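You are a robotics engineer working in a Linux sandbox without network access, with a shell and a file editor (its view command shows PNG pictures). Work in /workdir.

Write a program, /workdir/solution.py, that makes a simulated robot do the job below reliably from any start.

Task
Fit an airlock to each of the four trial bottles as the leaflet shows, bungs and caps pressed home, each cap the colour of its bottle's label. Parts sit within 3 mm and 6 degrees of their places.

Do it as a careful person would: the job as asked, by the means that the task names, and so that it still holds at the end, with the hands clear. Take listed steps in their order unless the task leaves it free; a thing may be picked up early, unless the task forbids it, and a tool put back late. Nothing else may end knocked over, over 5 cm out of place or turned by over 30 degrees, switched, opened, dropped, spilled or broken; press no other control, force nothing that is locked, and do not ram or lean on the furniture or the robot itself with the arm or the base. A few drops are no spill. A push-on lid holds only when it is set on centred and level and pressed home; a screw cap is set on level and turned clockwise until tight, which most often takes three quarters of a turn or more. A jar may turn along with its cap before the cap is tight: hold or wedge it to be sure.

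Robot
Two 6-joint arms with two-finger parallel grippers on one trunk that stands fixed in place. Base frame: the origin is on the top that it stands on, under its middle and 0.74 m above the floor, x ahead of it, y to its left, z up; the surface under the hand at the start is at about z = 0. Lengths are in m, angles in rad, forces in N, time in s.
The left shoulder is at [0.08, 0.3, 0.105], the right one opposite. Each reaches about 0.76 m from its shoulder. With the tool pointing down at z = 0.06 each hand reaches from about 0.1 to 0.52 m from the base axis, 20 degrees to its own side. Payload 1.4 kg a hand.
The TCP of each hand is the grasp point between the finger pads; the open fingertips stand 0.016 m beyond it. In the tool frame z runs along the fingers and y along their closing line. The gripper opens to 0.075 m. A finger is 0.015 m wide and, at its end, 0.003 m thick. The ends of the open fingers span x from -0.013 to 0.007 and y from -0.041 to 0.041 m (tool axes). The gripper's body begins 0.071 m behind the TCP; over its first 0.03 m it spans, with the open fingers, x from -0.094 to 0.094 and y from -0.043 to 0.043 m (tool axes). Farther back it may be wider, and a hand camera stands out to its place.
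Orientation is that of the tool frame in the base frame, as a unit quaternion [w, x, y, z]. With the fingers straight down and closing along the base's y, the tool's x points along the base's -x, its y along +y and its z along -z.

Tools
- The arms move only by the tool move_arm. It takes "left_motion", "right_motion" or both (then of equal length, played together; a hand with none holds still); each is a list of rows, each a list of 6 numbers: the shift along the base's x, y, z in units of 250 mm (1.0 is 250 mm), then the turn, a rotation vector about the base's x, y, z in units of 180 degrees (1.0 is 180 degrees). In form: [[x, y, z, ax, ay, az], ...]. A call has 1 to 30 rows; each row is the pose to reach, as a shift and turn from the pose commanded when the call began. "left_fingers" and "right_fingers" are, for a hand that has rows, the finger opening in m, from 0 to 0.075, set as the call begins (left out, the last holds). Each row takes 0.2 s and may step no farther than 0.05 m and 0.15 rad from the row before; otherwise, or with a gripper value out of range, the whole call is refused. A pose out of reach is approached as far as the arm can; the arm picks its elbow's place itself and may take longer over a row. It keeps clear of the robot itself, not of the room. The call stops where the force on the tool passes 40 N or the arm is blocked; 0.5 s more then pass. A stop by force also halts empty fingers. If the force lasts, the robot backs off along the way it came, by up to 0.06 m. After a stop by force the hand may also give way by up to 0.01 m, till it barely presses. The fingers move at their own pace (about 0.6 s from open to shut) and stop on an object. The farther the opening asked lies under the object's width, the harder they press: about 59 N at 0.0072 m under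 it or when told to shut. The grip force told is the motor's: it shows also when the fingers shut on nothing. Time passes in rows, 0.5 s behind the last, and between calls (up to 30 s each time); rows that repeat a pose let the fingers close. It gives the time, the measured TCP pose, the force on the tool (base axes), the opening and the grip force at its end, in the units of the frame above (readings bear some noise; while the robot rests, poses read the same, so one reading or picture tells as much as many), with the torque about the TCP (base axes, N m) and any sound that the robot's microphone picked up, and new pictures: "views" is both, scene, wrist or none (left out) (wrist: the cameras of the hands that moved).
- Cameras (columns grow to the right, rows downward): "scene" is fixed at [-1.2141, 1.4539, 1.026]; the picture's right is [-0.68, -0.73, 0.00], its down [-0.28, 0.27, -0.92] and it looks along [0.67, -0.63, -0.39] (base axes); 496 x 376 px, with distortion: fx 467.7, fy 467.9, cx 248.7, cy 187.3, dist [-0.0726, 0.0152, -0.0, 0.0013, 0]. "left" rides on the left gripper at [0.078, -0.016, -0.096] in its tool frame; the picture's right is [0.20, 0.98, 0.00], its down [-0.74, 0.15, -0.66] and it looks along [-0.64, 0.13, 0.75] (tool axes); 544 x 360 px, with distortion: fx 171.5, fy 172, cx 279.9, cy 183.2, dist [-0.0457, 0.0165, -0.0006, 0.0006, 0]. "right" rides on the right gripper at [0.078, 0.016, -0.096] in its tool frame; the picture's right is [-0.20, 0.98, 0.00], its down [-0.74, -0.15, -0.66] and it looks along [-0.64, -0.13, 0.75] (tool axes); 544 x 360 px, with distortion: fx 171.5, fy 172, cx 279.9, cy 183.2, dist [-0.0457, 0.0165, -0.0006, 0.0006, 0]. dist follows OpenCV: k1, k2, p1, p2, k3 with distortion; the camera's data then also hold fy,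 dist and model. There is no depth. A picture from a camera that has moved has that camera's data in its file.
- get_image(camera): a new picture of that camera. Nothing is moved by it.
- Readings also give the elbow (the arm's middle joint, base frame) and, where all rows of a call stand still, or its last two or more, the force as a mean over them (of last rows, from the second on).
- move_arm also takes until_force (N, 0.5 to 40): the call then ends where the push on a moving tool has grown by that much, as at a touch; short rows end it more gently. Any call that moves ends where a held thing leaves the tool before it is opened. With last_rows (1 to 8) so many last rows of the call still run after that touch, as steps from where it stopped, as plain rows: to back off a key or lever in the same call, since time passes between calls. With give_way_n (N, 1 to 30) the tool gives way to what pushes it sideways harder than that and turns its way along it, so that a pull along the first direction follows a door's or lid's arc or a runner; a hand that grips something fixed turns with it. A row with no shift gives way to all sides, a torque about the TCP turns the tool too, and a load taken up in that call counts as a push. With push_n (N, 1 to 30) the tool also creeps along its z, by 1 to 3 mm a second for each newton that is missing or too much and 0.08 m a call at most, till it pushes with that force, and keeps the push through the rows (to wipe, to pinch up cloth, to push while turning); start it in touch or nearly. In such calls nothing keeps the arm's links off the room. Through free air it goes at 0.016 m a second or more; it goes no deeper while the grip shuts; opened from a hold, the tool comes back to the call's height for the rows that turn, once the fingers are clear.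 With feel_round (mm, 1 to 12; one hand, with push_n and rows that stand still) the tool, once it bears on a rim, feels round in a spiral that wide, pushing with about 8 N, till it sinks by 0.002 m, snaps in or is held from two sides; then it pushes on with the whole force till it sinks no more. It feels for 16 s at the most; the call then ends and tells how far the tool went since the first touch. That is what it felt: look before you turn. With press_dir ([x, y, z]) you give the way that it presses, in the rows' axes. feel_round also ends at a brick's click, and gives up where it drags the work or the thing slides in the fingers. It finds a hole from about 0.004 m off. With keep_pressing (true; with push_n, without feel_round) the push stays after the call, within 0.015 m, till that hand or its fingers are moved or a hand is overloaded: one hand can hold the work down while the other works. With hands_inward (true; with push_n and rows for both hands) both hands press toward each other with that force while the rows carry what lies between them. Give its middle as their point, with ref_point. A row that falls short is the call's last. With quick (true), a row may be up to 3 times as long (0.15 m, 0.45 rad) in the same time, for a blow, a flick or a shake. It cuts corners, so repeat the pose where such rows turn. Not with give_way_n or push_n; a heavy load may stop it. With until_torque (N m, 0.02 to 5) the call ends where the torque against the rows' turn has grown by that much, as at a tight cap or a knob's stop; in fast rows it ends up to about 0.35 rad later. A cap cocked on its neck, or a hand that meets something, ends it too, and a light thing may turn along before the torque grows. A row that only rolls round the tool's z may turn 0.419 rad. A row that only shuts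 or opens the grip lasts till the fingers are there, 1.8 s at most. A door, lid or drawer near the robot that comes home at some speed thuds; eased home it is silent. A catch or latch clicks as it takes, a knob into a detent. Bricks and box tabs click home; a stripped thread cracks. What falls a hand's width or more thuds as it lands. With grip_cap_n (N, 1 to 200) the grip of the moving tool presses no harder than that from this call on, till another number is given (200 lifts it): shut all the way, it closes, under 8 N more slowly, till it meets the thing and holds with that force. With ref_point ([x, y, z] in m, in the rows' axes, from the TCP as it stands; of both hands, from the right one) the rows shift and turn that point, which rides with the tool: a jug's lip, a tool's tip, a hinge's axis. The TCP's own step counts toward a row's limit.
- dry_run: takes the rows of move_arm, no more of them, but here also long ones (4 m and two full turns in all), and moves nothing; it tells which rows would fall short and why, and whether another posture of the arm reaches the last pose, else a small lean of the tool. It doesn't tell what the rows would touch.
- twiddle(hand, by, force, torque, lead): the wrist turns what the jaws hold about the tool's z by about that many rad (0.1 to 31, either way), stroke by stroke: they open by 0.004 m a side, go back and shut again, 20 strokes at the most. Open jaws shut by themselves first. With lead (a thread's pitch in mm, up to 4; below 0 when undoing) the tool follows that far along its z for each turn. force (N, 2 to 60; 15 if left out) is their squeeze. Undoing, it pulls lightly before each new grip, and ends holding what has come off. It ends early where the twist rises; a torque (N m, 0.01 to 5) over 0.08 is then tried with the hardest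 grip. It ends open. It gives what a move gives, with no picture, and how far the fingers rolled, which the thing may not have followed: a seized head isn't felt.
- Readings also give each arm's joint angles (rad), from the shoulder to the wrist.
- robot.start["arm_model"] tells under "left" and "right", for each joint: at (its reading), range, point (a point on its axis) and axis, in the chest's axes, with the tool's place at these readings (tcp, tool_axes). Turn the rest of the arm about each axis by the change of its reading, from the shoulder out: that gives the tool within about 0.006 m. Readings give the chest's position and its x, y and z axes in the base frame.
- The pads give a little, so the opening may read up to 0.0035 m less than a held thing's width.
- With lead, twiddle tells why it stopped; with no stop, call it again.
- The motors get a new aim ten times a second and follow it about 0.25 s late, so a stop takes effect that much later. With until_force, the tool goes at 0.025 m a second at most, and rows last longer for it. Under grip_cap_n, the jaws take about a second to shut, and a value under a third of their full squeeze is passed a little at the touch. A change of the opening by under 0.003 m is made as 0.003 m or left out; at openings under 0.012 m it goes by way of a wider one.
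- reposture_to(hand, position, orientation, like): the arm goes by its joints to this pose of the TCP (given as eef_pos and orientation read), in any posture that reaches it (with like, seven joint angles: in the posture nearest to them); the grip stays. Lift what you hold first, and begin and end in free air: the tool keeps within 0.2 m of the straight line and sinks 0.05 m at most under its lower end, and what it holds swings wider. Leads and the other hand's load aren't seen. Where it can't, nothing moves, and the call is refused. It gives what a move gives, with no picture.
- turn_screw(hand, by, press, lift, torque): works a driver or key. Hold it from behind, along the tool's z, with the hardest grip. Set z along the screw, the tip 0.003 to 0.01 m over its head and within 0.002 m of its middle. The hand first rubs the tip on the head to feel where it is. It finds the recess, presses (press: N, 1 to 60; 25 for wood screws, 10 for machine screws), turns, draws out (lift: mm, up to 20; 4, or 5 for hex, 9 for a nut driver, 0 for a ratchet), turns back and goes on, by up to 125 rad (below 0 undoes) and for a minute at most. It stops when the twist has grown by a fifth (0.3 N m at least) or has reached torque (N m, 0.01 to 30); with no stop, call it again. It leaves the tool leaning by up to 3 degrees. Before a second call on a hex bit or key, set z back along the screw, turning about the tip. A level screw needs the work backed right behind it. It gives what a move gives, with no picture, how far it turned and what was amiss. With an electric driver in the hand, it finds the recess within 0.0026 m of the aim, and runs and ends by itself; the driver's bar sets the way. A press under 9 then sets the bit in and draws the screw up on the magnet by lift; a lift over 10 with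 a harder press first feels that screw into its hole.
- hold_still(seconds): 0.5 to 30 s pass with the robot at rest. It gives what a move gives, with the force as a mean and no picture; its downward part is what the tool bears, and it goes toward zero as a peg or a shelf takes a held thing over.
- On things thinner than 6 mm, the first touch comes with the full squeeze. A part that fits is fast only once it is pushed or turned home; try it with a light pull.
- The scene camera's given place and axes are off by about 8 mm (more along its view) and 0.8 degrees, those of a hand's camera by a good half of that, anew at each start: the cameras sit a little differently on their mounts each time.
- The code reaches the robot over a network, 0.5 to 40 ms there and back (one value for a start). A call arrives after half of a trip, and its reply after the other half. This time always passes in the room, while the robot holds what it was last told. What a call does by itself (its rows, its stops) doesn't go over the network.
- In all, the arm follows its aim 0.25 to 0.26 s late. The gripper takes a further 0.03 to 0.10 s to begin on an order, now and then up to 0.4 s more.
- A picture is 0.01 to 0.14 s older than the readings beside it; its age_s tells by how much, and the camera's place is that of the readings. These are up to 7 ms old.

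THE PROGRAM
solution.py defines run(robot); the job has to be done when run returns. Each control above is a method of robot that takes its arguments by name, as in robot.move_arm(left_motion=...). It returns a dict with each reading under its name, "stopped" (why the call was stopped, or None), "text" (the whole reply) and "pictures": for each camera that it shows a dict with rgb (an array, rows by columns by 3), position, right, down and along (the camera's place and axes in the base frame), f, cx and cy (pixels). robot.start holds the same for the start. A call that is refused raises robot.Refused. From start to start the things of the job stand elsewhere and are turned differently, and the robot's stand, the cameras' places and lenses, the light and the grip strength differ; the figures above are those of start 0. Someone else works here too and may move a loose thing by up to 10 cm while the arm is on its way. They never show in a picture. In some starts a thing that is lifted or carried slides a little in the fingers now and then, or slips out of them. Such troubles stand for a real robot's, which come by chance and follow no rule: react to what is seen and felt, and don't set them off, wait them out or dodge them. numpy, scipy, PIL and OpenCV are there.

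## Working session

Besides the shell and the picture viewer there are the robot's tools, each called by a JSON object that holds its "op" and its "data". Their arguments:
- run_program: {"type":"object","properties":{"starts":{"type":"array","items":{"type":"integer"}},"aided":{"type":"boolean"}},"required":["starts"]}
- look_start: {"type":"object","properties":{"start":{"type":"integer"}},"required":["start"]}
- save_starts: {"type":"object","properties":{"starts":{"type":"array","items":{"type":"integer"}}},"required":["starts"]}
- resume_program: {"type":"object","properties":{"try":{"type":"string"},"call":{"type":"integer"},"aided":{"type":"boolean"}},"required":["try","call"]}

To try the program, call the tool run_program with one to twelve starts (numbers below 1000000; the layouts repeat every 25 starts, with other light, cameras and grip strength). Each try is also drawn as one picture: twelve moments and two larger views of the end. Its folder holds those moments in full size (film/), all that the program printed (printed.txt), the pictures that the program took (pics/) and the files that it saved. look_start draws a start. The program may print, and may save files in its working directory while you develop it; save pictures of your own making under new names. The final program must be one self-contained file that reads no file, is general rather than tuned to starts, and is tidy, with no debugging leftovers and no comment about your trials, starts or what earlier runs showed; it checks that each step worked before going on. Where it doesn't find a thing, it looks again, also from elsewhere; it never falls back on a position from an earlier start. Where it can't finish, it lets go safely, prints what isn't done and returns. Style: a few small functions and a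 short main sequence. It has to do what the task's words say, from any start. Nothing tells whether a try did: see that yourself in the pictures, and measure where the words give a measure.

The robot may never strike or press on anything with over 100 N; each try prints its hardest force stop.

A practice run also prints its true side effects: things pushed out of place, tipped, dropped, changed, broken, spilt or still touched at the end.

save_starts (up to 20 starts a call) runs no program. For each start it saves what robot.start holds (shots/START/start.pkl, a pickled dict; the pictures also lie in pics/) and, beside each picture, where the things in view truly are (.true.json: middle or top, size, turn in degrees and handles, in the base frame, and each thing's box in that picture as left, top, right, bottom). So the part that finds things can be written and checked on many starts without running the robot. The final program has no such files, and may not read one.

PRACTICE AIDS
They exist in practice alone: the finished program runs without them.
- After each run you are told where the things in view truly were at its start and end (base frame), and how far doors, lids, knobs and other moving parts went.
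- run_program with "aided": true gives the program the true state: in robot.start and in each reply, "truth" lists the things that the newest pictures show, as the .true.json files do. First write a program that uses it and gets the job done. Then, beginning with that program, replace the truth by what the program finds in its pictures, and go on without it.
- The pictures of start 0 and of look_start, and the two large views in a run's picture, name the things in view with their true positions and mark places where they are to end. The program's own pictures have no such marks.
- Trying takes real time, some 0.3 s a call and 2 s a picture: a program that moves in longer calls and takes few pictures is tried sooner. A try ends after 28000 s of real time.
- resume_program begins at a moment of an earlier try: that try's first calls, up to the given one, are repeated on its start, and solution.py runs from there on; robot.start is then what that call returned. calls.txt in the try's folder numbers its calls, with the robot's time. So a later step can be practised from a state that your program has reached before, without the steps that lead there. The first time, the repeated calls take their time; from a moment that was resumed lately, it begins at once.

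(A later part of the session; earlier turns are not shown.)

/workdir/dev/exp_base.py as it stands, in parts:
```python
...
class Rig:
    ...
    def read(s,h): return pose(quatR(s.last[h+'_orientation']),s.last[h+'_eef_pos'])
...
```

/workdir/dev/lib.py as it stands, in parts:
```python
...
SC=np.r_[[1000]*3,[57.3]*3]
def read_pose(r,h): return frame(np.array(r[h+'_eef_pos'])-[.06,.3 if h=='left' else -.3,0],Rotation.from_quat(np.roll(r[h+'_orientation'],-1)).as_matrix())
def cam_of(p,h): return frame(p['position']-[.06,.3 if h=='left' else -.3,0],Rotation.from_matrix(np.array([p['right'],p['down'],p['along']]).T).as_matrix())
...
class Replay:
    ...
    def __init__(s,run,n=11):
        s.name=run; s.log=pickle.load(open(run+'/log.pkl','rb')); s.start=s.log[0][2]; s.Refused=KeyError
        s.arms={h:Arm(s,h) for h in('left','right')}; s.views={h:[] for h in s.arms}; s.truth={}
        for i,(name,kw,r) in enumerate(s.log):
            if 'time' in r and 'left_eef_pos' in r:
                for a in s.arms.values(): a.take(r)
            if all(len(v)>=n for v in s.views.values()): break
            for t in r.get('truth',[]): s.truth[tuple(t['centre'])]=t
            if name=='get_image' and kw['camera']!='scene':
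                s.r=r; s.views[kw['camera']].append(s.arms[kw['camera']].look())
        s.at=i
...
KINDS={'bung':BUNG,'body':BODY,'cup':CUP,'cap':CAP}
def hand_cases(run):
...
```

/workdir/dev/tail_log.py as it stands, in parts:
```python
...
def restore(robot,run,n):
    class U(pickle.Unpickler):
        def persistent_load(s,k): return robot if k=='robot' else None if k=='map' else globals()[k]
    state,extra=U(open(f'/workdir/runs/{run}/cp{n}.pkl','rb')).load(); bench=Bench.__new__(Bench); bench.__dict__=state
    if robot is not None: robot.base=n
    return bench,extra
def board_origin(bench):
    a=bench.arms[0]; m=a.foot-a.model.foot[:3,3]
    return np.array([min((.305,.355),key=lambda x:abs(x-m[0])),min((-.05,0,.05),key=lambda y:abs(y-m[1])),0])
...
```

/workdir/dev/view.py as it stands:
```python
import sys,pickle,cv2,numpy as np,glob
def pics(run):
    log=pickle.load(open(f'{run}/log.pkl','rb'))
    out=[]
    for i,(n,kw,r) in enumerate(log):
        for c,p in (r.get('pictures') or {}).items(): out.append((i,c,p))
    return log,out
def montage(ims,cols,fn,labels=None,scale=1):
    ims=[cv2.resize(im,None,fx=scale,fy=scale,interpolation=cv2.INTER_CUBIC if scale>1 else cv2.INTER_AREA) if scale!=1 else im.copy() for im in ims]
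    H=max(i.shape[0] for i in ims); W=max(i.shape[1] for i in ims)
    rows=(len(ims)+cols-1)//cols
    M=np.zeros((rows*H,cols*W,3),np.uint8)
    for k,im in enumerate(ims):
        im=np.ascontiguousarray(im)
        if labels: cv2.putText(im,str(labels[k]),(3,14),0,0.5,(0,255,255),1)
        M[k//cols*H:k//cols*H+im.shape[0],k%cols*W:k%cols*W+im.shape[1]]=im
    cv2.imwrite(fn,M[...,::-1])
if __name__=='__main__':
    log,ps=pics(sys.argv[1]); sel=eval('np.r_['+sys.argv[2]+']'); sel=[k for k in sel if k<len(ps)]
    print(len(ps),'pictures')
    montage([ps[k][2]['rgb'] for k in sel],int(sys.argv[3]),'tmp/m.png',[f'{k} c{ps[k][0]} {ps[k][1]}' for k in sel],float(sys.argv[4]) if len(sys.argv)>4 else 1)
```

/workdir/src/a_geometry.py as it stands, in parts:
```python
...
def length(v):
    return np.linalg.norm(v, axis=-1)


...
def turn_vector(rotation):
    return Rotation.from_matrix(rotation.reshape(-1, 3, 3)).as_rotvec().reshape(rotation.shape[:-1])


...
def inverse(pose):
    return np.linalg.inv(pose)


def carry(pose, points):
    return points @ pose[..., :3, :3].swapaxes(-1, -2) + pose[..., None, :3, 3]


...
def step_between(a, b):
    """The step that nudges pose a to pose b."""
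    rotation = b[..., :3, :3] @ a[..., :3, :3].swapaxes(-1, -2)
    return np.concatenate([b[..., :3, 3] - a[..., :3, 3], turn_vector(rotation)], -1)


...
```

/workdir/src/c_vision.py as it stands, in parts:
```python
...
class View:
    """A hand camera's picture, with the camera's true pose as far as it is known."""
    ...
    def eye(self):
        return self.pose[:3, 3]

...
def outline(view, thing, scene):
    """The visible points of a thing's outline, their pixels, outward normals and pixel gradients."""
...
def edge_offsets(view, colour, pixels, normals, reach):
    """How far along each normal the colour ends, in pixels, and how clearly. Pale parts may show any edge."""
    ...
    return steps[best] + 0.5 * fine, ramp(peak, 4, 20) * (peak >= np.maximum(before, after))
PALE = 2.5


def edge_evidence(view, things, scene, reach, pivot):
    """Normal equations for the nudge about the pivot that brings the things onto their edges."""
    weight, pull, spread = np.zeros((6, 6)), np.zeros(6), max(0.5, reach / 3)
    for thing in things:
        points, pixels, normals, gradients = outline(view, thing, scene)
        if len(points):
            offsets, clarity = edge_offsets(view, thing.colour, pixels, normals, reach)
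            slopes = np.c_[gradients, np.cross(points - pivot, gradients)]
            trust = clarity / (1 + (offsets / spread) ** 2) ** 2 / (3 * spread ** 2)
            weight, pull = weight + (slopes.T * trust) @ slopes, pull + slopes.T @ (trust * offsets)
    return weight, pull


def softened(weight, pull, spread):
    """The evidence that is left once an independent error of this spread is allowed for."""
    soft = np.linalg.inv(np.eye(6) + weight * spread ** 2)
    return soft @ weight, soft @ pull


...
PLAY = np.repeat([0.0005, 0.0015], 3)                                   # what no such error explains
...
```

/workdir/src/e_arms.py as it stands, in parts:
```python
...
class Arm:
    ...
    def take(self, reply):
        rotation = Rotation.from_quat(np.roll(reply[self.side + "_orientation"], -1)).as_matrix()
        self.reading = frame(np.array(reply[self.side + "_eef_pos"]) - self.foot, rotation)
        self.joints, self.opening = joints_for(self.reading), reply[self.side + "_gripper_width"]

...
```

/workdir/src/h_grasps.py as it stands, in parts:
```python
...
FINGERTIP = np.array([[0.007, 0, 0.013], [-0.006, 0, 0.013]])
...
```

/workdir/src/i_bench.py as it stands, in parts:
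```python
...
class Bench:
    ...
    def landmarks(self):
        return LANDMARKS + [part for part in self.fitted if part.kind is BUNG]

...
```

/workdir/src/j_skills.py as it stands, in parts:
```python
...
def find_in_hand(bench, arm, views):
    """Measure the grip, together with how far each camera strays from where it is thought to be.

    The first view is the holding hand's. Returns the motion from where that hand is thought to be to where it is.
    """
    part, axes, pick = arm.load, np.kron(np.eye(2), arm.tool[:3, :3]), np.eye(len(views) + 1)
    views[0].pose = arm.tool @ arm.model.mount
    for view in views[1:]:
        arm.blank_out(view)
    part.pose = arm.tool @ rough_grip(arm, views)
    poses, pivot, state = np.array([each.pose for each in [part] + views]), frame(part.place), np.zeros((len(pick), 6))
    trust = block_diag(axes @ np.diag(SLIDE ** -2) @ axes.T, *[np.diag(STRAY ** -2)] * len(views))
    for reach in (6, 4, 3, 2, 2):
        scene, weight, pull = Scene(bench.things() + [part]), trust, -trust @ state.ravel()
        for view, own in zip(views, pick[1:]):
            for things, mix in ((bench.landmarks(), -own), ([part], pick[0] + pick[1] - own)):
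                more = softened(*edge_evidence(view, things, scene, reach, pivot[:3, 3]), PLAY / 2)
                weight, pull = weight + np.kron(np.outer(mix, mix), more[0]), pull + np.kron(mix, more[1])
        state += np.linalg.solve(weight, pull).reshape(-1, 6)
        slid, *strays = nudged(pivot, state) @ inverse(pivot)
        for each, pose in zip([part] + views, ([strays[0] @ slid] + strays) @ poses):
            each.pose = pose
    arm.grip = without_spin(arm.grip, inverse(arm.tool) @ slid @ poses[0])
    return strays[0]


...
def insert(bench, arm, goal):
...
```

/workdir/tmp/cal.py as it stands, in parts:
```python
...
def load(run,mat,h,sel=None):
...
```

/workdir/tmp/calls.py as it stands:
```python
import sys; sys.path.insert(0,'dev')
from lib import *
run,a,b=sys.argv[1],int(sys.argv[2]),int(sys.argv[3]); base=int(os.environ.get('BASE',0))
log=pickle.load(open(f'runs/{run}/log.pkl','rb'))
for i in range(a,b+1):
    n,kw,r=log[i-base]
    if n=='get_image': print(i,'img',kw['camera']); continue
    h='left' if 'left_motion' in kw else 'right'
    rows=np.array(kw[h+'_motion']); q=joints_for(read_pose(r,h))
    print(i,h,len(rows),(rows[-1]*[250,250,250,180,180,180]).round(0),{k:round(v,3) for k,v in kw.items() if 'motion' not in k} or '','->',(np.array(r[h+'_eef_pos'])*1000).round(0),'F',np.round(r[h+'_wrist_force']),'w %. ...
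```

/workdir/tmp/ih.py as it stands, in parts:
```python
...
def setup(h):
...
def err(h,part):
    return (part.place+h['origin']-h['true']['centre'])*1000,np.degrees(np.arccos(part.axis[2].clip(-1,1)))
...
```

View /workdir/tmp/m.png

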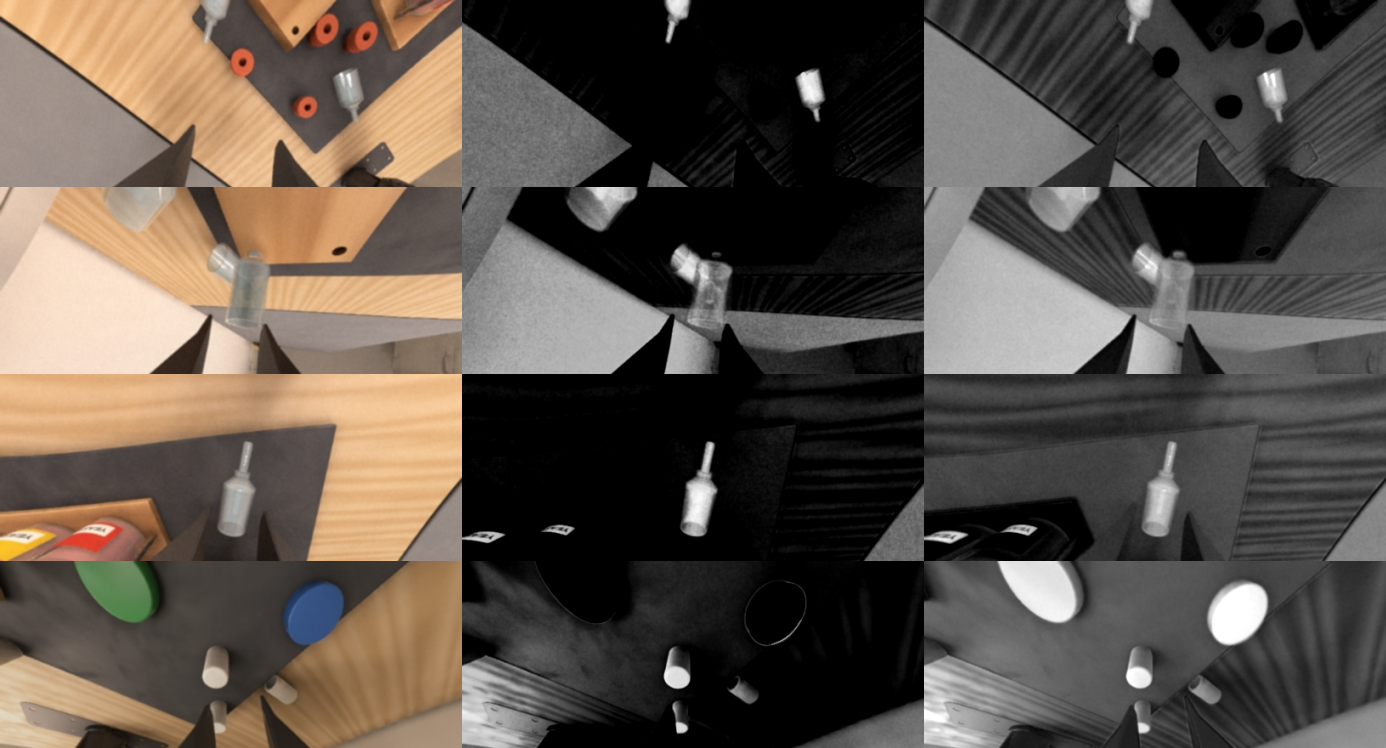

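```bash
cd /workdir && cat > tmp/tr.py <<'P'
import sys; sys.path.insert(0,'dev')
from lib import *
exec(open('dev/tail_log.py').read())
run,cp,a,b,kind=sys.argv[1],int(sys.argv[2]),int(sys.argv[3]),int(sys.argv[4]),sys.argv[5]; base=int(os.environ.get('BASE',0))
log=pickle.load(open(f'runs/{run}/log.pkl','rb')); B,_=restore(None,os.environ.get('CPRUN',run),cp); o=board_origin(B)
for i in range(a,b+1):
    n,kw,r=log[i-base]
    if n=='get_image': print(i,'img',kw['camera']); continue
    h='left' if 'left_motion' in kw else 'right'; arm=B.arms[h=='right']; arm.take(r); T=arm.tool
    ts=[t for t in r['truth'] if t['name'].endswith(kind)]; t=min(ts,key=lambda t:length(np.array(t['centre'])-o-T[:3,3])) if ts else None
    print(i,h[0],'tool',T[:3,3]*1000,'tip z %.1f'%(carry(T,FINGERTIP)[:,2].min()*1000),'F',np.round(r[h+'_wrist_force']),'w %.1f g %.0f'%(arm.opening*1000,r[h+'_gripper_force']),t and ((np.array(t['centre'])-o)*1000,t['tilt']),r.get('heard') or '',(r['stopped'] or '')[:50])
P
python3 tmp/tr.py 020_start118 56 86 107 bung | cut -c1-150;  python3 tmp/tr.py 020_start118 56 128 140 bung | cut -c1-150
```

```text
86 img left
87 l tool [ 68.  381.3  52.3] tip z 37.8 F [-0. -0.  1.] w 45.1 g 0 (array([ 66., 376.,  25.]), 0)  
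88 l tool [ 64.9 380.   43.2] tip z 28.8 F [-0.  0.  2.] w 45.1 g 0 (array([ 66., 376.,  25.]), 0)  
89 l tool [ 64.8 379.   40.6] tip z 26.2 F [2. 0. 0.] w 29.2 g 16 (array([ 66., 377.,  25.]), 1)  
90 l tool [ 62.4 381.2  76. ] tip z 61.5 F [-1. -0.  0.] w 29.2 g 16 (array([ 64., 377.,  59.]), 1)  
91 l tool [ 96.9 337.6 209.4] tip z 195.3 F [ 3. -0.  1.] w 29.2 g 16 (array([102., 336., 193.]), 6)  
92 l tool [ -59.1 -114.   200.7] tip z 186.2 F [-2.  5. -4.] w 29.2 g 16 (array([ -57., -118.,  184.]), 1)  
93 r tool [-109.2 -176.4  177.3] tip z 169.1 F [ 0. -1. -0.] w 75.0 g 0 (array([ -57., -120.,  183.]), 0)  
94 img right
95 img left
96 l tool [ -59.8 -114.2  178.4] tip z 163.9 F [ 3. -3.  2.] w 29.2 g 16 (array([ -60., -118.,  161.]), 1)  
97 l tool [ -62.  -115.4  186.6] tip z 172.1 F [ 0. -1.  1.] w 29.2 g 16 (array([ -61., -119.,  169.]), 1)  
98 l tool [ -61.6 -114.9  178.5] tip z 163.9 F [-3.  5. -3.] w 29.2 g 16 (array([ -61., -119.,  161.]), 1)  
99 l tool [ -60.2 -115.   181.3] tip z 166.8 F [-2.  2. -2.] w 29.2 g 16 (array([ -60., -120.,  164.]), 1)  
100 l tool [ -60.7 -114.5  184.3] tip z 169.8 F [ 1. -3.  2.] w 29.2 g 16 (array([ -61., -119.,  167.]), 1)  
101 l tool [ -61.5 -116.3  164.5] tip z 150.0 F [ 1. -2.  1.] w 31.8 g 24 (array([ -60., -120.,  147.]), 0)  
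102 l tool [ -60.7 -116.6  164.4] tip z 149.9 F [ 1. -2.  2.] w 31.8 g 24 (array([ -60., -120.,  147.]), 0)  
103 l tool [ -61.7 -114.7  160.7] tip z 146.1 F [-1.  2. 10.] w 31.8 g 24 (array([ -60., -120.,  147.]), 0)  
104 l tool [ -62.9 -114.   159. ] tip z 144.5 F [-1. -1. 16.] w 31.8 g 24 (array([ -60., -120.,  146.]), 0)  
105 l tool [ -62.7 -112.1  154.8] tip z 140.2 F [ 0.  1. 20.] w 31.8 g 23 (array([ -60., -120.,  146.]), 0)  
106 l tool [ -64.5 -112.6  148.5] tip z 133.9 F [-0.  1. 24.] w 31.8 g 24 (array([ -60., -120.,  146.]), 0)  
107 l tool [ -61.  -117.   162.3] tip z 147.8 F [ 1. -1.  2.] w 31.8 g 24 (array([ -60., -120.,  146.]), 0)  stopped in row 5 (left hand): the arm was
128 img left
129 img right
130 r tool [ -61.9 -121.8  180. ] tip z 165.3 F [ 1. -0.  1.] w 29.1 g 16 (array([ -61., -119.,  163.]), 0)  
131 r tool [ -58.1 -122.9  184.1] tip z 169.4 F [-0.  1.  0.] w 29.1 g 16 (array([ -58., -120.,  167.]), 1)  
132 r tool [ -58.9 -122.2  178.3] tip z 163.5 F [1. 1. 0.] w 29.1 g 16 (array([ -58., -120.,  162.]), 0)  
133 r tool [ -60.4 -123.1  182.1] tip z 167.4 F [ 2. -0. -0.] w 29.1 g 16 (array([ -60., -121.,  165.]), 1)  
134 r tool [ -59.  -122.4  179.6] tip z 164.8 F [-1.  1. -2.] w 29.1 g 17 (array([ -59., -120.,  163.]), 0)  
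135 r tool [ -59.7 -122.9  163.8] tip z 149.0 F [1. 1. 1.] w 31.5 g 24 (array([ -60., -120.,  147.]), 0)  
136 r tool [ -60.3 -122.2  163.5] tip z 148.8 F [-0. -0.  2.] w 31.5 g 24 (array([ -60., -120.,  147.]), 0)  
137 r tool [ -60.4 -124.   161.9] tip z 147.1 F [-1.  1. 12.] w 31.5 g 23 (array([ -60., -120.,  147.]), 0)  
138 r tool [ -62.2 -123.3  159.4] tip z 144.7 F [-1.  0. 16.] w 31.5 g 23 (array([ -60., -120.,  146.]), 0) snap 
139 r tool [ -60.5 -121.8  161.6] tip z 146.8 F [-1. -0. -2.] w 31.5 g 23 (array([ -60., -120.,  146.]), 0)  
140 r tool [ -60.1 -122.1  161.8] tip z 147.0 F [-1.  0.  0.] w 41.5 g 0 (array([ -60., -120.,  146.]), 0)  
```

```bash
cd /workdir && grep "hand 2\|hand 1\|slide\|FIT\|view" runs/020_start117/trace.txt | sed -n '/c16[0-9]/,/c365/p' | cut -c1-120; cat tmp/ih.py
```

```text
c169 t336   view right 0.79 [-112.6 -108.8  110.9] dq 1.8
c172 t340   hand 2 [ 0.5 -0.  -0.8 -1.8] err [-0.8 -0.   0.2] tilt 1.8/1 true [ -61. -118.  228.]
c178 t350   slide True [-0.  -0.6 14.2]/1 [-0.  -0.8  0.7]/2
c183 t358 FIT body True
c194 t391   view right 0.71 [  30.2 -189.4  150.2] dq 1.0
c197 t395   hand 2 [ 2.8  0.2 -3.3 -5. ] err [-1.6 -1.6  0.8] tilt 5.5/2 true [-59. -37. 228.]
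c198 t397   view right 0.79 [  28.5 -189.6  145.4] dq 0.0
c200 t397   hand 2 [-0.2  0.2  0.7 -0.1] err [-0.5 -1.2  0.3] tilt 0.6/4 true [-58. -37. 227.]
c206 t406   slide False [-0.7  0.  24.8]/3
c207 t407   view right 0.81 [  -1.9 -118.1  104.4] dq 1.9
c211 t414   hand 2 [1.1 0.  0.  4.2] err [-0.2 -0.6  0.8] tilt 4.2/4 true [-60. -41. 220.]
c216 t422   slide False [ 0.2 -0.7 22.8]/4
c223 t432   slide False [-0.4  0.1 25.6]/2
c229 t441   slide False [-0.5  0.8 27.2]/3
c236 t452   slide True [-0.3  0.5 14.5]/1 [-0.   0.3  3.3]/1
c241 t463 FIT body True
c252 t495   view right 0.65 [ -86.7 -183.6  143.3] dq 1.7
c255 t501   hand 2 [-0.9  0.1 -1.5  0.3] err [-2.5 -2.4  0.3] tilt 0.4/0 true [-59.  44. 229.]
c260 t509   slide False [ 0.1 -0.3 22.7]/3
c261 t510   view right 0.86 [   5.8 -123.6  118.6] dq 0.9
c265 t513   hand 2 [ 1.2 -0.1 -2.   2.4] err [-3.8 -2.2 -1.2] tilt 2.6/1 true [-59.  44. 222.]
c270 t521   slide False [-0.4  0.7 22.8]/3
c275 t529   slide False [-0.1  0.4 22.9]/5
c280 t536   slide False [ 0.2  1.3 22.5]/4
c285 t544   slide False [ 0.4  0.3 22.6]/3
c289 t550   slide False [-0.3  1.  22.7]/3
c295 t559   slide False [-0.1  0.9 22.9]/3
c302 t569   slide False [ 0.2  0.6 22.9]/3
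c322 t615   view right 0.66 [ -80.2 -207.   115.4] dq 1.6
c325 t620   hand 2 [ 2.7  0.2 -2.7  0.7] err [-1.3 -1.  -0.7] tilt 0.7/1 true [-60.  42. 227.]
c329 t627   slide False [-0.1  0.4 20.6]/3
c330 t628   view right 0.75 [ -79.2 -207.2  120.9] dq 0.0
c332 t628   hand 2 [ 0.1  0.1 -0.  -0.1] err [-0.6  0.9 -0.4] tilt 0.4/1 true [-60.  39. 223.]
c339 t639   slide False [ 1.2  0.5 23.4]/4
c344 t647   slide False [ 0.4  0.4 23.3]/3
c348 t653   slide False [ 0.8 -0.7 22. ]/2
c355 t664   slide False [ 0.4  0.4 21. ]/4
c360 t672   slide True [ 0.3 -1.7 19.6]/2 [ 0.1 -2.4 -1.2]/2
c365 t682 FIT body True
import os; os.environ['OMP_NUM_THREADS']=os.environ['OPENBLAS_NUM_THREADS']='1'
import sys; sys.path.insert(0,'dev')
from lib import *
import lib
class FA(Arm):
    def __init__(s,h):
        s.T=h['tool']; s.opening=h['opening']; s.load=Part(KINDS[h['kind']],s.T@h['old'],h['colour']); s.grip=h['old'].copy()
        class M: mount=h['mount'] if 'mount' in h else inverse(s.T)@[v for v in h['views'] if v.cam==h['side']][0].pose
        s.model=M
    tool=property(lambda s:s.T)
def setup(h):
    arm=FA(h); b=Bench.__new__(Bench); b.fixtures=list(FURNITURE); b.loose=[]; b.fitted=[]
    for t in h['truth']:
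        for k in (BUNG,BODY,CAP):
            for n in NECKS:
                if t['name'].endswith(k.name) and length(np.array(t['centre'])-h['origin']-n-k.seat*UP)<.003: b.fitted.append(Part(k,frame(n+k.seat*UP),k.name))
    if 'fitted' in h: b.fitted=[Part(KINDS[k],p,k) for k,p in h['fitted']]
    V=sorted(h['views'],key=lambda v:v.cam!=h['side'])
    for v in V:
        if not hasattr(v,'pose0'):
            v.pose0=v.pose; arm.blank_out(v)
            if v.cam!=h['side']:
                o=FA(h); o.T=v.pose@inverse(frame([.078,.016 if v.cam=='right' else -.016,-.096],np.array([[-.2,.98,0],[-.74,-.15,-.66],[-.64,-.13,.75]] if v.cam=='right' else [[.2,.98,0],[-.74,.15,-.66],[-.64,.13,.75]]).T)); o.opening=.045; o.blank_out(v)
        v.pose=v.pose0
    return b,arm,V
def err(h,part):
    return (part.place+h['origin']-h['true']['centre'])*1000,np.degrees(np.arccos(part.axis[2].clip(-1,1)))
if __name__=='__main__':
  for run in sys.argv[1].split(','):
    for h in hand_cases(glob.glob(f'runs/{run}*')[0]):
        if len(h['views'])<2 or not h['true'] or h['kind'] not in sys.argv[2]: continue
        b,arm,V=setup(h); t=time.time(); st=find_in_hand(b,arm,V); e,tl=err(h,arm.load); P0=arm.load.pose; g=arm.grip; tip=lambda P:carry(P,-arm.load.kind.half_length*UP[None])[0]
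        s=''
        for k in range(3):
            b,arm,V=setup(h); arm.grip=nudged(g,RANDOM.uniform(-1,1,6)*[.006,0,.006,0,.3,0]); find_in_hand(b,arm,V); s+=f' {length(tip(arm.load.pose)-tip(P0))*1000:.1f}'
        print(h['n'],h['kind'],'err',e.round(1),f"tilt {tl:.1f}/{h['true']['tilt']}",'stray',((carry(st,P0[None,:3,3])[0]-P0[:3,3])*1000).round(1),'grip',(step_between(h['old'],g)*SC)[[0,1,2,4]].round(1),'rep',s)
```

```bash
cd /workdir && cat tmp/hv.py; python3 tmp/ih.py 020_start117,020_start116,020_start100 body 2>&1 | cut -c1-150
```

```text
import sys; sys.path.insert(0,'tmp')
from ih import *
H={h['n']:h for h in hand_cases(glob.glob(f'runs/{sys.argv[1]}*')[0])}; ims=[]; lab=[]
for n in eval(sys.argv[2]):
    h=H[n]; b,arm,V=setup(h); find_in_hand(b,arm,V); part=arm.load
    for v in V:
        v.image=v.rgb.astype(np.float32)*(.55+.45*v.free[...,None]); d=length(v.eye-part.place); half=int(sys.argv[3])
        sc=int(sys.argv[4]); im=crop_at(v,[part]+b.fitted+LANDMARKS,part.place-part.kind.half_length*.6*UP,half,sc); ims.append(im); lab.append(f'{n} {v.cam}')
montage(ims,int(sys.argv[5]),'tmp/m.png',lab)
172 body err [-0.8  0.2  0.4] tilt 1.0/1 stray [0.3 0.2 0.6] grip [ 0.6 -0.  -1.  -1. ] rep  0.3 0.4 0.7
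197 body err [-1.5 -1.6  0.7] tilt 5.5/2 stray [1.  0.8 0.1] grip [ 2.8  0.2 -3.2 -4.9] rep  4.7 5.4 4.7
200 body err [-0.5 -1.2  0.3] tilt 0.6/4 stray [ 0.9  0.7 -0. ] grip [-0.2  0.2  0.7 -0.2] rep  1.0 0.3 2.5
211 body err [-0.2 -0.6  1. ] tilt 4.4/4 stray [ 0.2 -0.3  0.6] grip [ 1.2 -0.  -0.   4.3] rep  0.7 10.6 1.8
255 body err [-2.7 -2.4  0.2] tilt 0.2/0 stray [-0.7  0.3  0.6] grip [-0.9  0.1 -1.5 -0. ] rep  0.1 0.2 0.4
265 body err [-1.  -3.3  1.7] tilt 0.7/1 stray [-0.3 -0.   1.2] grip [-0.7  0.1  1.6 -0.7] rep  6.1 0.4 5.3
325 body err [-1.4 -0.9 -1. ] tilt 0.6/1 stray [1.  0.6 1.2] grip [ 2.9  0.2 -2.8  0.5] rep  0.1 0.1 0.1
332 body err [-0.5  0.9 -0.4] tilt 0.1/1 stray [0.4 0.4 0.7] grip [ 0.1  0.1 -0.1  0.1] rep  0.1 0.4 0.1
164 body err [-0.7 -1.   0.8] tilt 0.9/1 stray [1.3 0.4 0.3] grip [-2.2 -0.1 -0.2 -0.2] rep  0.2 0.2 0.2
187 body err [-1.  -1.6  0.6] tilt 0.2/0 stray [0.3 0.7 1.4] grip [-0.4  0.1  0.  -0.1] rep  0.3 0.9 0.2
197 body err [-1.  -1.8  1.6] tilt 0.3/1 stray [0.7 0.2 1.9] grip [ 0.  -0.1 -0.2  0.2] rep  0.1 0.1 0.2
255 body err [-0.  -1.9  2.1] tilt 1.9/2 stray [0.9 0.5 0.1] grip [-0.7  0.2 -1.7 -0.2] rep  1.8 1.2 1.2
266 body err [ 0.2 -1.7  2.8] tilt 0.6/1 stray [0.6 0.4 0.1] grip [ 0.4 -0.1  0.4  0.4] rep  0.7 0.1 0.5
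307 body err [-1.1 -1.   1.2] tilt 1.8/2 stray [ 1.1  1.1 -0.5] grip [ 1.7 -0.2 -2.9 -1.9] rep  0.1 1.5 0.3
316 body err [-1.7 -0.5  1.4] tilt 0.5/2 stray [ 1.   1.4 -0.5] grip [ 0.2 -0.2  0.   0. ] rep  0.2 0.0 0.0
200 body err [-0.5  0.4  0. ] tilt 2.2/0 stray [ 0.5  0.  -0.7] grip [ 1.6  0.4 -2.6 -2.4] rep  0.3 0.4 0.4
227 body err [ 0.1 -0.7  2. ] tilt 0.7/1 stray [ 1.1 -0.3 -0.4] grip [ 0.8  0.1 -4.4  0.6] rep  0.5 0.5 0.6
254 body err [-1.2  0.   0.7] tilt 0.5/0 stray [1.2 0.1 1. ] grip [-0.9  0.1 -1.1 -0.1] rep  0.1 9.6 10.5
261 body err [-1.5 -0.   1.2] tilt 1.8/1 stray [0.9 0.1 0.9] grip [-0.9 -0.   0.1 -1.7] rep  0.3 0.3 0.1
292 body err [-0.8 -0.6  0.6] tilt 1.1/1 stray [0.1 0.6 1.1] grip [-0.9  0.1 -2.4 -1.1] rep  0.3 0.5 0.4
```

```bash
cd /workdir && python3 tmp/hv.py 020_start117 '[255,197]' 75 4 2
```

```text
(no output)
```

View /workdir/tmp/m.png

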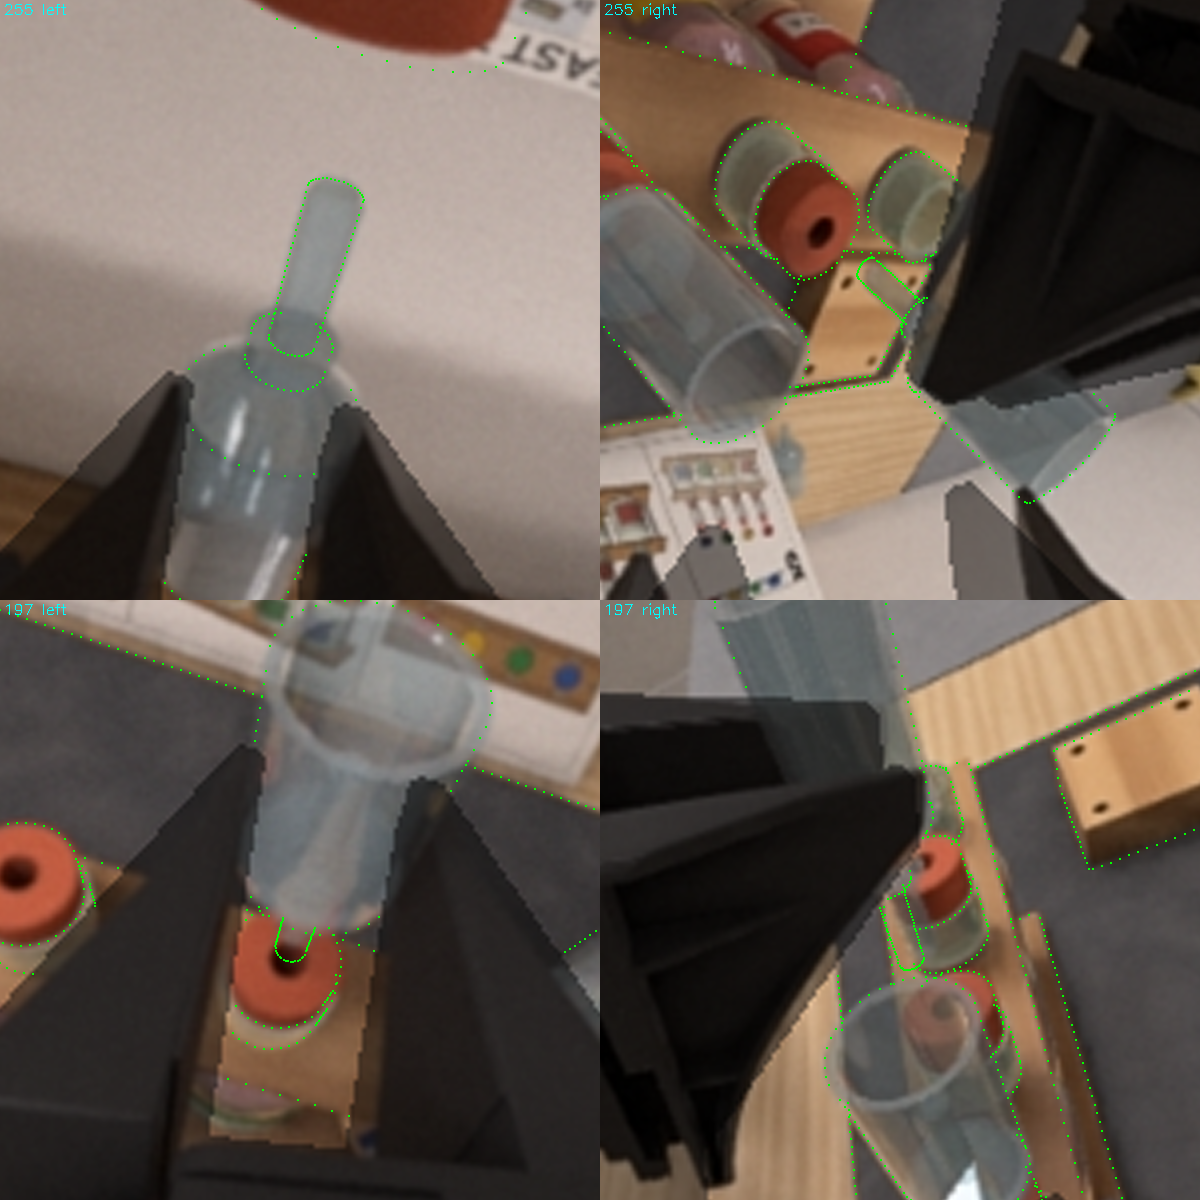

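```bash
cd /workdir
cat > tmp/ihs.py <<'P'
import sys; sys.path.insert(0,'tmp')
from ih import *
from multiprocessing import Pool
def load(run):
    fn=f'cache/ih_{run}.pkl'
    if not os.path.exists(fn):
        H=[h for h in hand_cases(f'runs/{run}') if len(h['views'])==2 and h['true'] and (h['n']<400 or 'start116' not in run)]
        for h in H: h['views']=[{**v.__dict__,'image':None} for v in h['views']]
        pickle.dump(H,open(fn,'wb'))
    H=pickle.load(open(fn,'rb'))
    for h in H:
        V=[]
        for d in h['views']: v=View.__new__(View); v.__dict__=d; v.image=cv2.GaussianBlur(v.rgb.astype(np.float32),(0,0),.7); V.append(v)
        h['views']=V
    return H
def one(run):
    cv2.setNumThreads(1); out=[]
    for h in load(run):
        b,arm,V=setup(h); find_in_hand(b,arm,V); e,tl=err(h,arm.load); out.append((run[-3:],h['n'],h['kind'],e,tl,h['true']['tilt']))
    return out
def stats(runs,show=2.2):
    R=sum(Pool(2).map(one,runs),[])
    for k in KINDS:
        E=np.array([r[3] for r in R if r[2]==k]); T=np.array([r[4]-r[5] for r in R if r[2]==k])
        if len(E): print(' ',k,len(E),'mean',E.mean(0).round(1),'rms xy %.2f z %.2f tilt %.2f'%(np.sqrt((E[:,:2]**2).sum(1).mean()),np.sqrt((E[:,2]**2).mean()),np.sqrt((T**2).mean())),*[f'{r[0]}/{r[1]}:{length(r[3][:2]):.1f}' for r in R if r[2]==k and length(r[3][:2])>show])
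if __name__=='__main__':
    runs=[os.path.basename(r) for p in sys.argv[1].split(',') for r in sorted(glob.glob(f'runs/{p}'))]
    for s in sys.argv[2:] or ['']:
        exec(s,lib.__dict__); print(s); stats(runs)
P
time python3 tmp/ihs.py '020_*'
```

```text
  bung 17 mean [0.2 0.2 0.7] rms xy 0.80 z 0.83 tilt 1.31
  body 21 mean [-0.9 -0.9  1. ] rms xy 1.77 z 1.33 tilt 1.28 117/255:3.6 117/265:3.4
  cup 10 mean [-0.2 -0.2 -0.2] rms xy 0.96 z 0.77 tilt 1.60
  cap 5 mean [-0.6 -0.5  0.2] rms xy 0.94 z 0.50 tilt 1.97
real	0m9.106s
user	0m13.800s
sys	0m0.964s
```

```bash
cd /workdir && python3 - <<'P'
import re
s=open('src/c_vision.py').read()
s=s.replace('''    weight, pull, spread = np.zeros((6, 6)), np.zeros(6), max(0.5, reach / 3)
    for thing in things:
        points, pixels, normals, gradients = outline(view, thing, scene)
        if len(points):
            offsets, clarity = edge_offsets(view, thing.colour, pixels, normals, reach)
''','''    weight, pull = np.zeros((6, 6)), np.zeros(6)
    for thing in things:
        points, pixels, normals, gradients = outline(view, thing, scene)
        if len(points):
            near = max(1, NEAR / length(points - view.eye).mean())
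            offsets, clarity = edge_offsets(view, thing.colour, pixels, normals, near * reach)
            spread = near * max(0.5, reach / 3)
''')
s=s.replace('''def softened(weight, pull, spread):
    """The evidence that is left once an independent error of this spread is allowed for."""
    soft = np.linalg.inv(np.eye(6) + weight * spread ** 2)
''','''def softened(weight, pull, spread, slide=np.zeros(3)):
    """The evidence that is left once errors of this spread, and a slide of about this size, are allowed for."""
    soft = np.linalg.inv(np.eye(6) + weight @ (np.diag(spread ** 2) + np.pad(np.outer(slide, slide), (0, 3))))
''')
s=s.replace("PALE = 2.5\n","PALE = 2.5\nNEAR=0.12; DEPTH=0.03\n")
open('src/c_vision.py','w').write(s)
s=open('src/j_skills.py').read()
s=s.replace('''            for things, mix in ((bench.landmarks(), -own), ([part], pick[0] + pick[1] - own)):
                more = softened(*edge_evidence(view, things, scene, reach, pivot[:3, 3]), PLAY / 2)
''','''            for things, mix, depth in ((bench.landmarks(), -own, 0), ([part], pick[0] + pick[1] - own, DEPTH)):
                more = softened(*edge_evidence(view, things, scene, reach, pivot[:3, 3]), PLAY / 2,
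                                depth * (part.place - view.eye))
''')
open('src/j_skills.py','w').write(s)
P
python3 tmp/ihs.py '020_*' 'NEAR=0;DEPTH=0' 'NEAR=.12;DEPTH=0' 'NEAR=0;DEPTH=.03' 'NEAR=.12;DEPTH=.03' 'NEAR=.18;DEPTH=.03'
```

```text
NEAR=0;DEPTH=0
  bung 17 mean [0.2 0.2 0.7] rms xy 0.80 z 0.83 tilt 1.31
  body 21 mean [-0.9 -0.9  1. ] rms xy 1.77 z 1.33 tilt 1.28 117/255:3.6 117/265:3.4
  cup 10 mean [-0.2 -0.2 -0.2] rms xy 0.96 z 0.77 tilt 1.60
  cap 5 mean [-0.6 -0.5  0.2] rms xy 0.94 z 0.50 tilt 1.97
NEAR=.12;DEPTH=0
  bung 17 mean [0.2 0.2 0.7] rms xy 0.80 z 0.83 tilt 1.31
  body 21 mean [-0.9 -0.9  1. ] rms xy 1.74 z 1.33 tilt 1.28 117/255:3.4 117/265:3.3
  cup 10 mean [-0.2 -0.2 -0.2] rms xy 0.96 z 0.77 tilt 1.60
  cap 5 mean [-0.6 -0.5  0.2] rms xy 0.94 z 0.50 tilt 1.97
NEAR=0;DEPTH=.03
  bung 17 mean [0.1 0.3 0.6] rms xy 0.79 z 0.76 tilt 1.30
  body 21 mean [-0.9 -0.9  1. ] rms xy 1.79 z 1.28 tilt 1.36 116/187:2.5 116/197:2.4 117/197:2.3 117/255:3.6 117/265:3.2
  cup 10 mean [-0.2 -0.1 -0.1] rms xy 0.98 z 0.82 tilt 1.80
  cap 5 mean [-0.6 -0.4  0.2] rms xy 0.94 z 0.46 tilt 1.92
NEAR=.12;DEPTH=.03
  bung 17 mean [0.1 0.3 0.6] rms xy 0.79 z 0.76 tilt 1.30
  body 21 mean [-0.9 -0.9  1. ] rms xy 1.78 z 1.29 tilt 1.37 116/187:2.4 116/197:2.2 117/197:2.3 117/255:3.6 117/265:3.2
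  cup 10 mean [-0.2 -0.1 -0.1] rms xy 0.98 z 0.82 tilt 1.80
  cap 5 mean [-0.6 -0.4  0.2] rms xy 0.94 z 0.46 tilt 1.92
NEAR=.18;DEPTH=.03
  bung 17 mean [0.1 0.3 0.6] rms xy 0.79 z 0.74 tilt 1.20
  body 21 mean [-0.9 -0.9  1. ] rms xy 1.71 z 1.31 tilt 1.34 116/187:2.5 116/197:2.3 117/197:2.3 117/255:3.4 117/265:2.5
  cup 10 mean [-0.2 -0.1 -0.1] rms xy 0.95 z 0.82 tilt 1.77
  cap 5 mean [-0.6 -0.4  0.2] rms xy 0.93 z 0.45 tilt 2.16
```

```bash
cd /workdir && cat > tmp/t1.py <<'P'
import sys; sys.path.insert(0,'tmp')
from ihs import *
lib.NEAR=.18
for run in ('020_start117','020_start116','020_start100'):
  for h in load(run):
    if h['kind']!='body': continue
    b,arm,V=setup(h); st=find_in_hand(b,arm,V); e,tl=err(h,arm.load); T=h['tool']
    bs=[((np.array(t['centre'])-h['origin'])*1000).round().astype(int).tolist() for t in h['truth'] if t['name'].endswith('bung') and t['centre'][2]>.14]
    print(run[-3:],h['n'],'err',e.round(1),'tool axes',(T[:3,:3].T@e).round(1),'grip',(arm.grip[:3,3]*1000).round(1),'z',T[:3,2].round(1),'x',T[:3,0].round(1),bs[:2])
P
python3 tmp/t1.py
```

```text
117 172 err [-0.7 -0.   0.4] tool axes [-0.  -0.6 -0.4] grip [ 6.   0.1 14.4] z [ 0.2 -0.5 -0.9] x [-0.3  0.8 -0.5] [[-60, -120, 146], [-60, 40, 146]]
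117 197 err [-1.7 -1.6  1.4] tool axes [ 0.6  1.3 -2.3] grip [-7.   0.1  3.4] z [ 0.9  0.2 -0.4] x [0.3 0.1 0.9] [[-60, -120, 146], [-60, 40, 146]]
117 200 err [-0.5 -1.1  0.3] tool axes [ 0.1  1.  -0.7] grip [-7.7  0.3  4.4] z [ 0.9  0.2 -0.3] x [0.3 0.1 1. ] [[-60, -120, 146], [-60, 40, 146]]
117 211 err [-0.2 -0.4  0.8] tool axes [ 0.7  0.4 -0.4] grip [-6.7  0.4  4.5] z [ 1.   0.2 -0.3] x [0.3 0.  1. ] [[-60, -120, 146], [-60, 40, 146]]
117 255 err [-2.7 -2.  -0.3] tool axes [-0.1 -2.4 -2.4] grip [8.  0.1 3.9] z [ 1.  -0.2  0.2] x [ 0.2 -0.  -1. ] [[-60, -120, 146], [-60, 40, 146]]
117 265 err [-1.1 -2.2  1.7] tool axes [-1.8 -2.4 -0.4] grip [6.5 0.3 6. ] z [ 1.  -0.2  0.2] x [ 0.2 -0.  -1. ] [[-60, -120, 146], [-60, 40, 146]]
117 325 err [-1.7 -0.6 -0.6] tool axes [ 0.6 -0.9 -1.6] grip [12.4  0.3  0.7] z [ 1.  -0.2 -0. ] x [ 0.  0. -1.] [[-60, -120, 146], [-60, 40, 146]]
117 332 err [-0.6  0.5 -0. ] tool axes [ 0.   0.3 -0.7] grip [12.2  0.3  0.5] z [ 0.9 -0.3  0. ] x [ 0. -0. -1.] [[-60, -120, 146], [-60, 40, 146]]
116 164 err [-0.7 -1.   0.8] tool axes [-1.  -1.  -0.3] grip [ 3.6 -0.2 14.5] z [ 0.2 -0.5 -0.9] x [-0.3  0.8 -0.5] [[-60, 120, 146], [-60, -120, 146]]
116 187 err [-0.5 -2.4  1.5] tool axes [-1.5 -2.5 -0.1] grip [ 8.6 -0.1  3.9] z [ 1.  -0.2 -0. ] x [-0. -0. -1.] [[-60, 120, 146], [-60, 40, 146]]
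116 197 err [-1.1 -2.1  1.7] tool axes [-1.7 -2.2 -0.7] grip [ 8.8 -0.1  3.2] z [ 1.  -0.2 -0. ] x [-0. -0. -1.] [[-60, 120, 146], [-60, 40, 146]]
116 255 err [ 0.2 -1.5  1.5] tool axes [ 1.   1.5 -1.1] grip [-11.3   0.1  11.6] z [ 0.7  0.1 -0.7] x [0.7 0.1 0.7] [[-60, 120, 146], [-60, 40, 146]]
116 266 err [ 0.3 -2.1  2.9] tool axes [ 2.   2.  -2.1] grip [-10.9   0.4  11.2] z [ 0.7  0.1 -0.7] x [0.7 0.1 0.7] [[-60, 120, 146], [-60, 40, 146]]
116 307 err [-1.1 -0.9  1.1] tool axes [ 0.9  0.5 -1.5] grip [-7.2 -0.2  2.4] z [ 0.9  0.3 -0.2] x [0.2 0.1 1. ] [[-60, 120, 146], [-60, 40, 146]]
116 316 err [-1.8 -0.6  1.6] tool axes [ 1.3 -0.1 -2.1] grip [-6.8 -0.3  2.3] z [ 0.9  0.3 -0.1] x [0.1 0.  1. ] [[-60, 120, 146], [-60, 40, 146]]
100 200 err [-0.5 -0.  -0.2] tool axes [ 0.1 -0.5  0.2] grip [ 8.5  0.4 11.5] z [ 0.  -0.6 -0.8] x [ 0.   0.8 -0.6] [[-60, 120, 146], [-60, 40, 146]]
100 227 err [ 0.2 -0.7  1.8] tool axes [ 1.6  0.7 -0.9] grip [-9.8  0.1  4.7] z [ 0.9  0.1 -0.5] x [0.5 0.1 0.9] [[-60, 120, 146], [-60, 40, 146]]
100 254 err [-1.  -0.2  1. ] tool axes [-0.9 -0.3 -1.1] grip [9.8 0.1 4.4] z [ 1.  -0.2 -0.2] x [-0.2  0.  -1. ] [[-60, 120, 146], [-60, 40, 146]]
100 261 err [-1.2 -0.3  1.3] tool axes [-1.  -0.5 -1.3] grip [ 9.3 -0.   4.6] z [ 1.  -0.2 -0.2] x [-0.2  0.  -1. ] [[-60, 120, 146], [-60, 40, 146]]
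100 292 err [-0.8 -0.6  0.3] tool axes [-0.3 -0.7 -0.7] grip [9.2 0.1 0.9] z [ 1.  -0.2 -0. ] x [-0. -0. -1.] [[-60, 120, 146], [-60, 40, 146]]
```

```bash
cd /workdir && cat > tmp/t2.py <<'P'
import sys; sys.path.insert(0,'dev')
from lib import *
log=pickle.load(open('runs/020_start117/log.pkl','rb')); st=log[0][2]
mount={h:inverse(read_pose(st,h))@cam_of(st['pictures'][h],h) for h in('left','right')}; last={h:read_pose(st,h) for h in mount}; D=[]
print(st['pictures']['left']['position'],st['pictures']['left']['right'])
for i,(n,kw,r) in enumerate(log[:370]):
    if n=='move_arm':
        h='left' if 'left_motion' in kw else 'right'; last[h]=read_pose(r,h)
    if n=='get_image':
        h=kw['camera']; T=cam_of(r['pictures'][h],h)@inverse(mount[h]); d=step_between(last[h],T)*SC; D.append(d)
        if i>160 and length(d[:3])>.5: print(i,h,d.round(1))
print(np.abs(D).mean(0))
P
python3 tmp/t2.py
```

```text
[0.32 0.28 0.21] [-0.2   0.98 -0.  ]
161 left [-1.  -0.4  0.1 -0.1  0.1  0. ]
171 right [ 0.2 -0.1 -0.7 -0.  -0.   0.1]
172 left [-0.6 -0.4  0.4 -0.2  0.1  0. ]
187 left [-0.8  0.9  0.3  0.2 -0.1  0.1]
196 right [-0.6  0.3 -0.3 -0.   0.   0.1]
197 left [-0.7  0.6 -0.3 -0.   0.1  0.2]
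199 right [-0.6  0.3 -0.3 -0.  -0.   0.1]
200 left [-0.5  0.8 -0.6  0.   0.1  0.1]
210 right [-0.1  0.2 -0.9 -0.   0.  -0.1]
211 left [-0.5  0.6  0.7 -0.2  0.1  0. ]
246 left [-0.5 -0.3  0.3 -0.   0.  -0. ]
254 right [ 0.   0.4 -0.6  0.   0.   0. ]
255 left [-0.7 -0.   0.8  0.  -0.1 -0.1]
264 right [ 0.2  0.3 -0.4 -0.  -0.  -0. ]
265 left [-0.6 -0.3  1.3 -0.  -0.  -0.1]
314 left [-1.  -0.4 -0.3 -0.1  0.1 -0. ]
324 right [ 0.3  0.5 -0.1  0.  -0.   0.1]
325 left [-0.9 -0.6  1.3 -0.2 -0.1 -0.1]
331 right [ 0.4  0.5  0.   0.1 -0.1  0.1]
332 left [-0.6 -0.1  1.3 -0.  -0.  -0.1]
[0.51 0.42 0.37 0.06 0.06 0.06]
```

```bash
cd /workdir && cat > tmp/t2.py <<'P'
import sys; sys.path.insert(0,'dev')
from lib import *
log=pickle.load(open('runs/020_start117/log.pkl','rb')); st=log[0][2]
mount={h:inverse(read_pose(st,h))@cam_of(st['pictures'][h],h) for h in('left','right')}
for a,b in ((166,172),(250,255),(319,325),(1,6)):
  for i in range(a,b+1):
    n,kw,r=log[i]
    if n=='move_arm': print(i,[k for k in kw if 'motion' in k],read_pose(r,'left')[:3,3]*1000,turn_vector(read_pose(r,'left')[:3,:3])*57.3)
    elif kw['camera']=='left': T=cam_of(r['pictures']['left'],'left')@inverse(mount['left']); print(i,'   picture left   ',T[:3,3]*1000,turn_vector(T[:3,:3])*57.3)
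print(mount['left'][:3,3]*1000,repr(st['pictures']['left']['position'].tolist()),st['left_eef_pos'])
P
python3 tmp/t2.py
```

```text
166 ['left_motion'] [383.  143.8  63.4] [ 71.43 135.27 -17.86]
167 ['left_motion'] [383.2 143.5  99.1] [ 71.33 135.38 -18.35]
168 ['left_motion'] [ 276.1 -313.   253.6] [ 92.2  120.82 -25.62]
169 ['left_motion'] [ 229.1 -371.1  251.4] [ 84.98 125.73 -25.59]
170 ['right_motion'] [ 229.  -371.2  251.6] [ 84.8  125.7  -25.58]
172    picture left    [ 228.52 -371.52  251.78] [ 84.89 125.68 -25.82]
250 ['left_motion'] [214.3  18.2  70.2] [ 58.83 162.39 -18.45]
251 ['left_motion'] [ 321.8 -112.3  336.7] [25.95 83.08 29.27]
252 ['left_motion'] [ 220.4 -204.2  241.7] [  2.74  79.92 -10.85]
253 ['right_motion'] [ 220.3 -204.3  241.5] [  2.74  79.92 -10.85]
255    picture left    [ 219.75 -204.23  242.49] [  2.86  79.84 -10.96]
319 ['left_motion'] [ 370.6 -221.9   31.7] [135.   116.45   1.25]
320 ['left_motion'] [ 370.8 -222.4   67.9] [135.34 116.41   1.25]
321 ['left_motion'] [ 347.4 -272.9  281.9] [ 59.91 104.12  13.9 ]
322 ['left_motion'] [ 225.2 -208.4  245.4] [  3.69  89.67 -10.7 ]
323 ['right_motion'] [ 224.7 -208.8  245.6] [  3.57  89.58 -10.96]
325    picture left    [ 224.25 -208.97  246.65] [  3.62  89.56 -10.96]
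1 ['left_motion'] [337.2  -3.5 162.8] [  0.17 172.45  -0.35]
2 ['left_motion'] [397.3  56.6 192.4] [-26.69 158.01   4.56]
3    picture left    [397.18  56.76 192.7 ] [-26.75 158.06   4.53]
4 ['left_motion'] [311.6 102.2 159.5] [145.45 -84.5   24.75]
5    picture left    [310.79 103.21 159.41] [145.54 -84.5   24.74]
6 ['left_motion'] [ 377.8 -128.5  191.8] [ 124.66 -103.27   27.19]
[ 78.77 -15.98 -96.87] [0.3193, 0.281, 0.2148] [0.3969, 0.2964, 0.1169]
```

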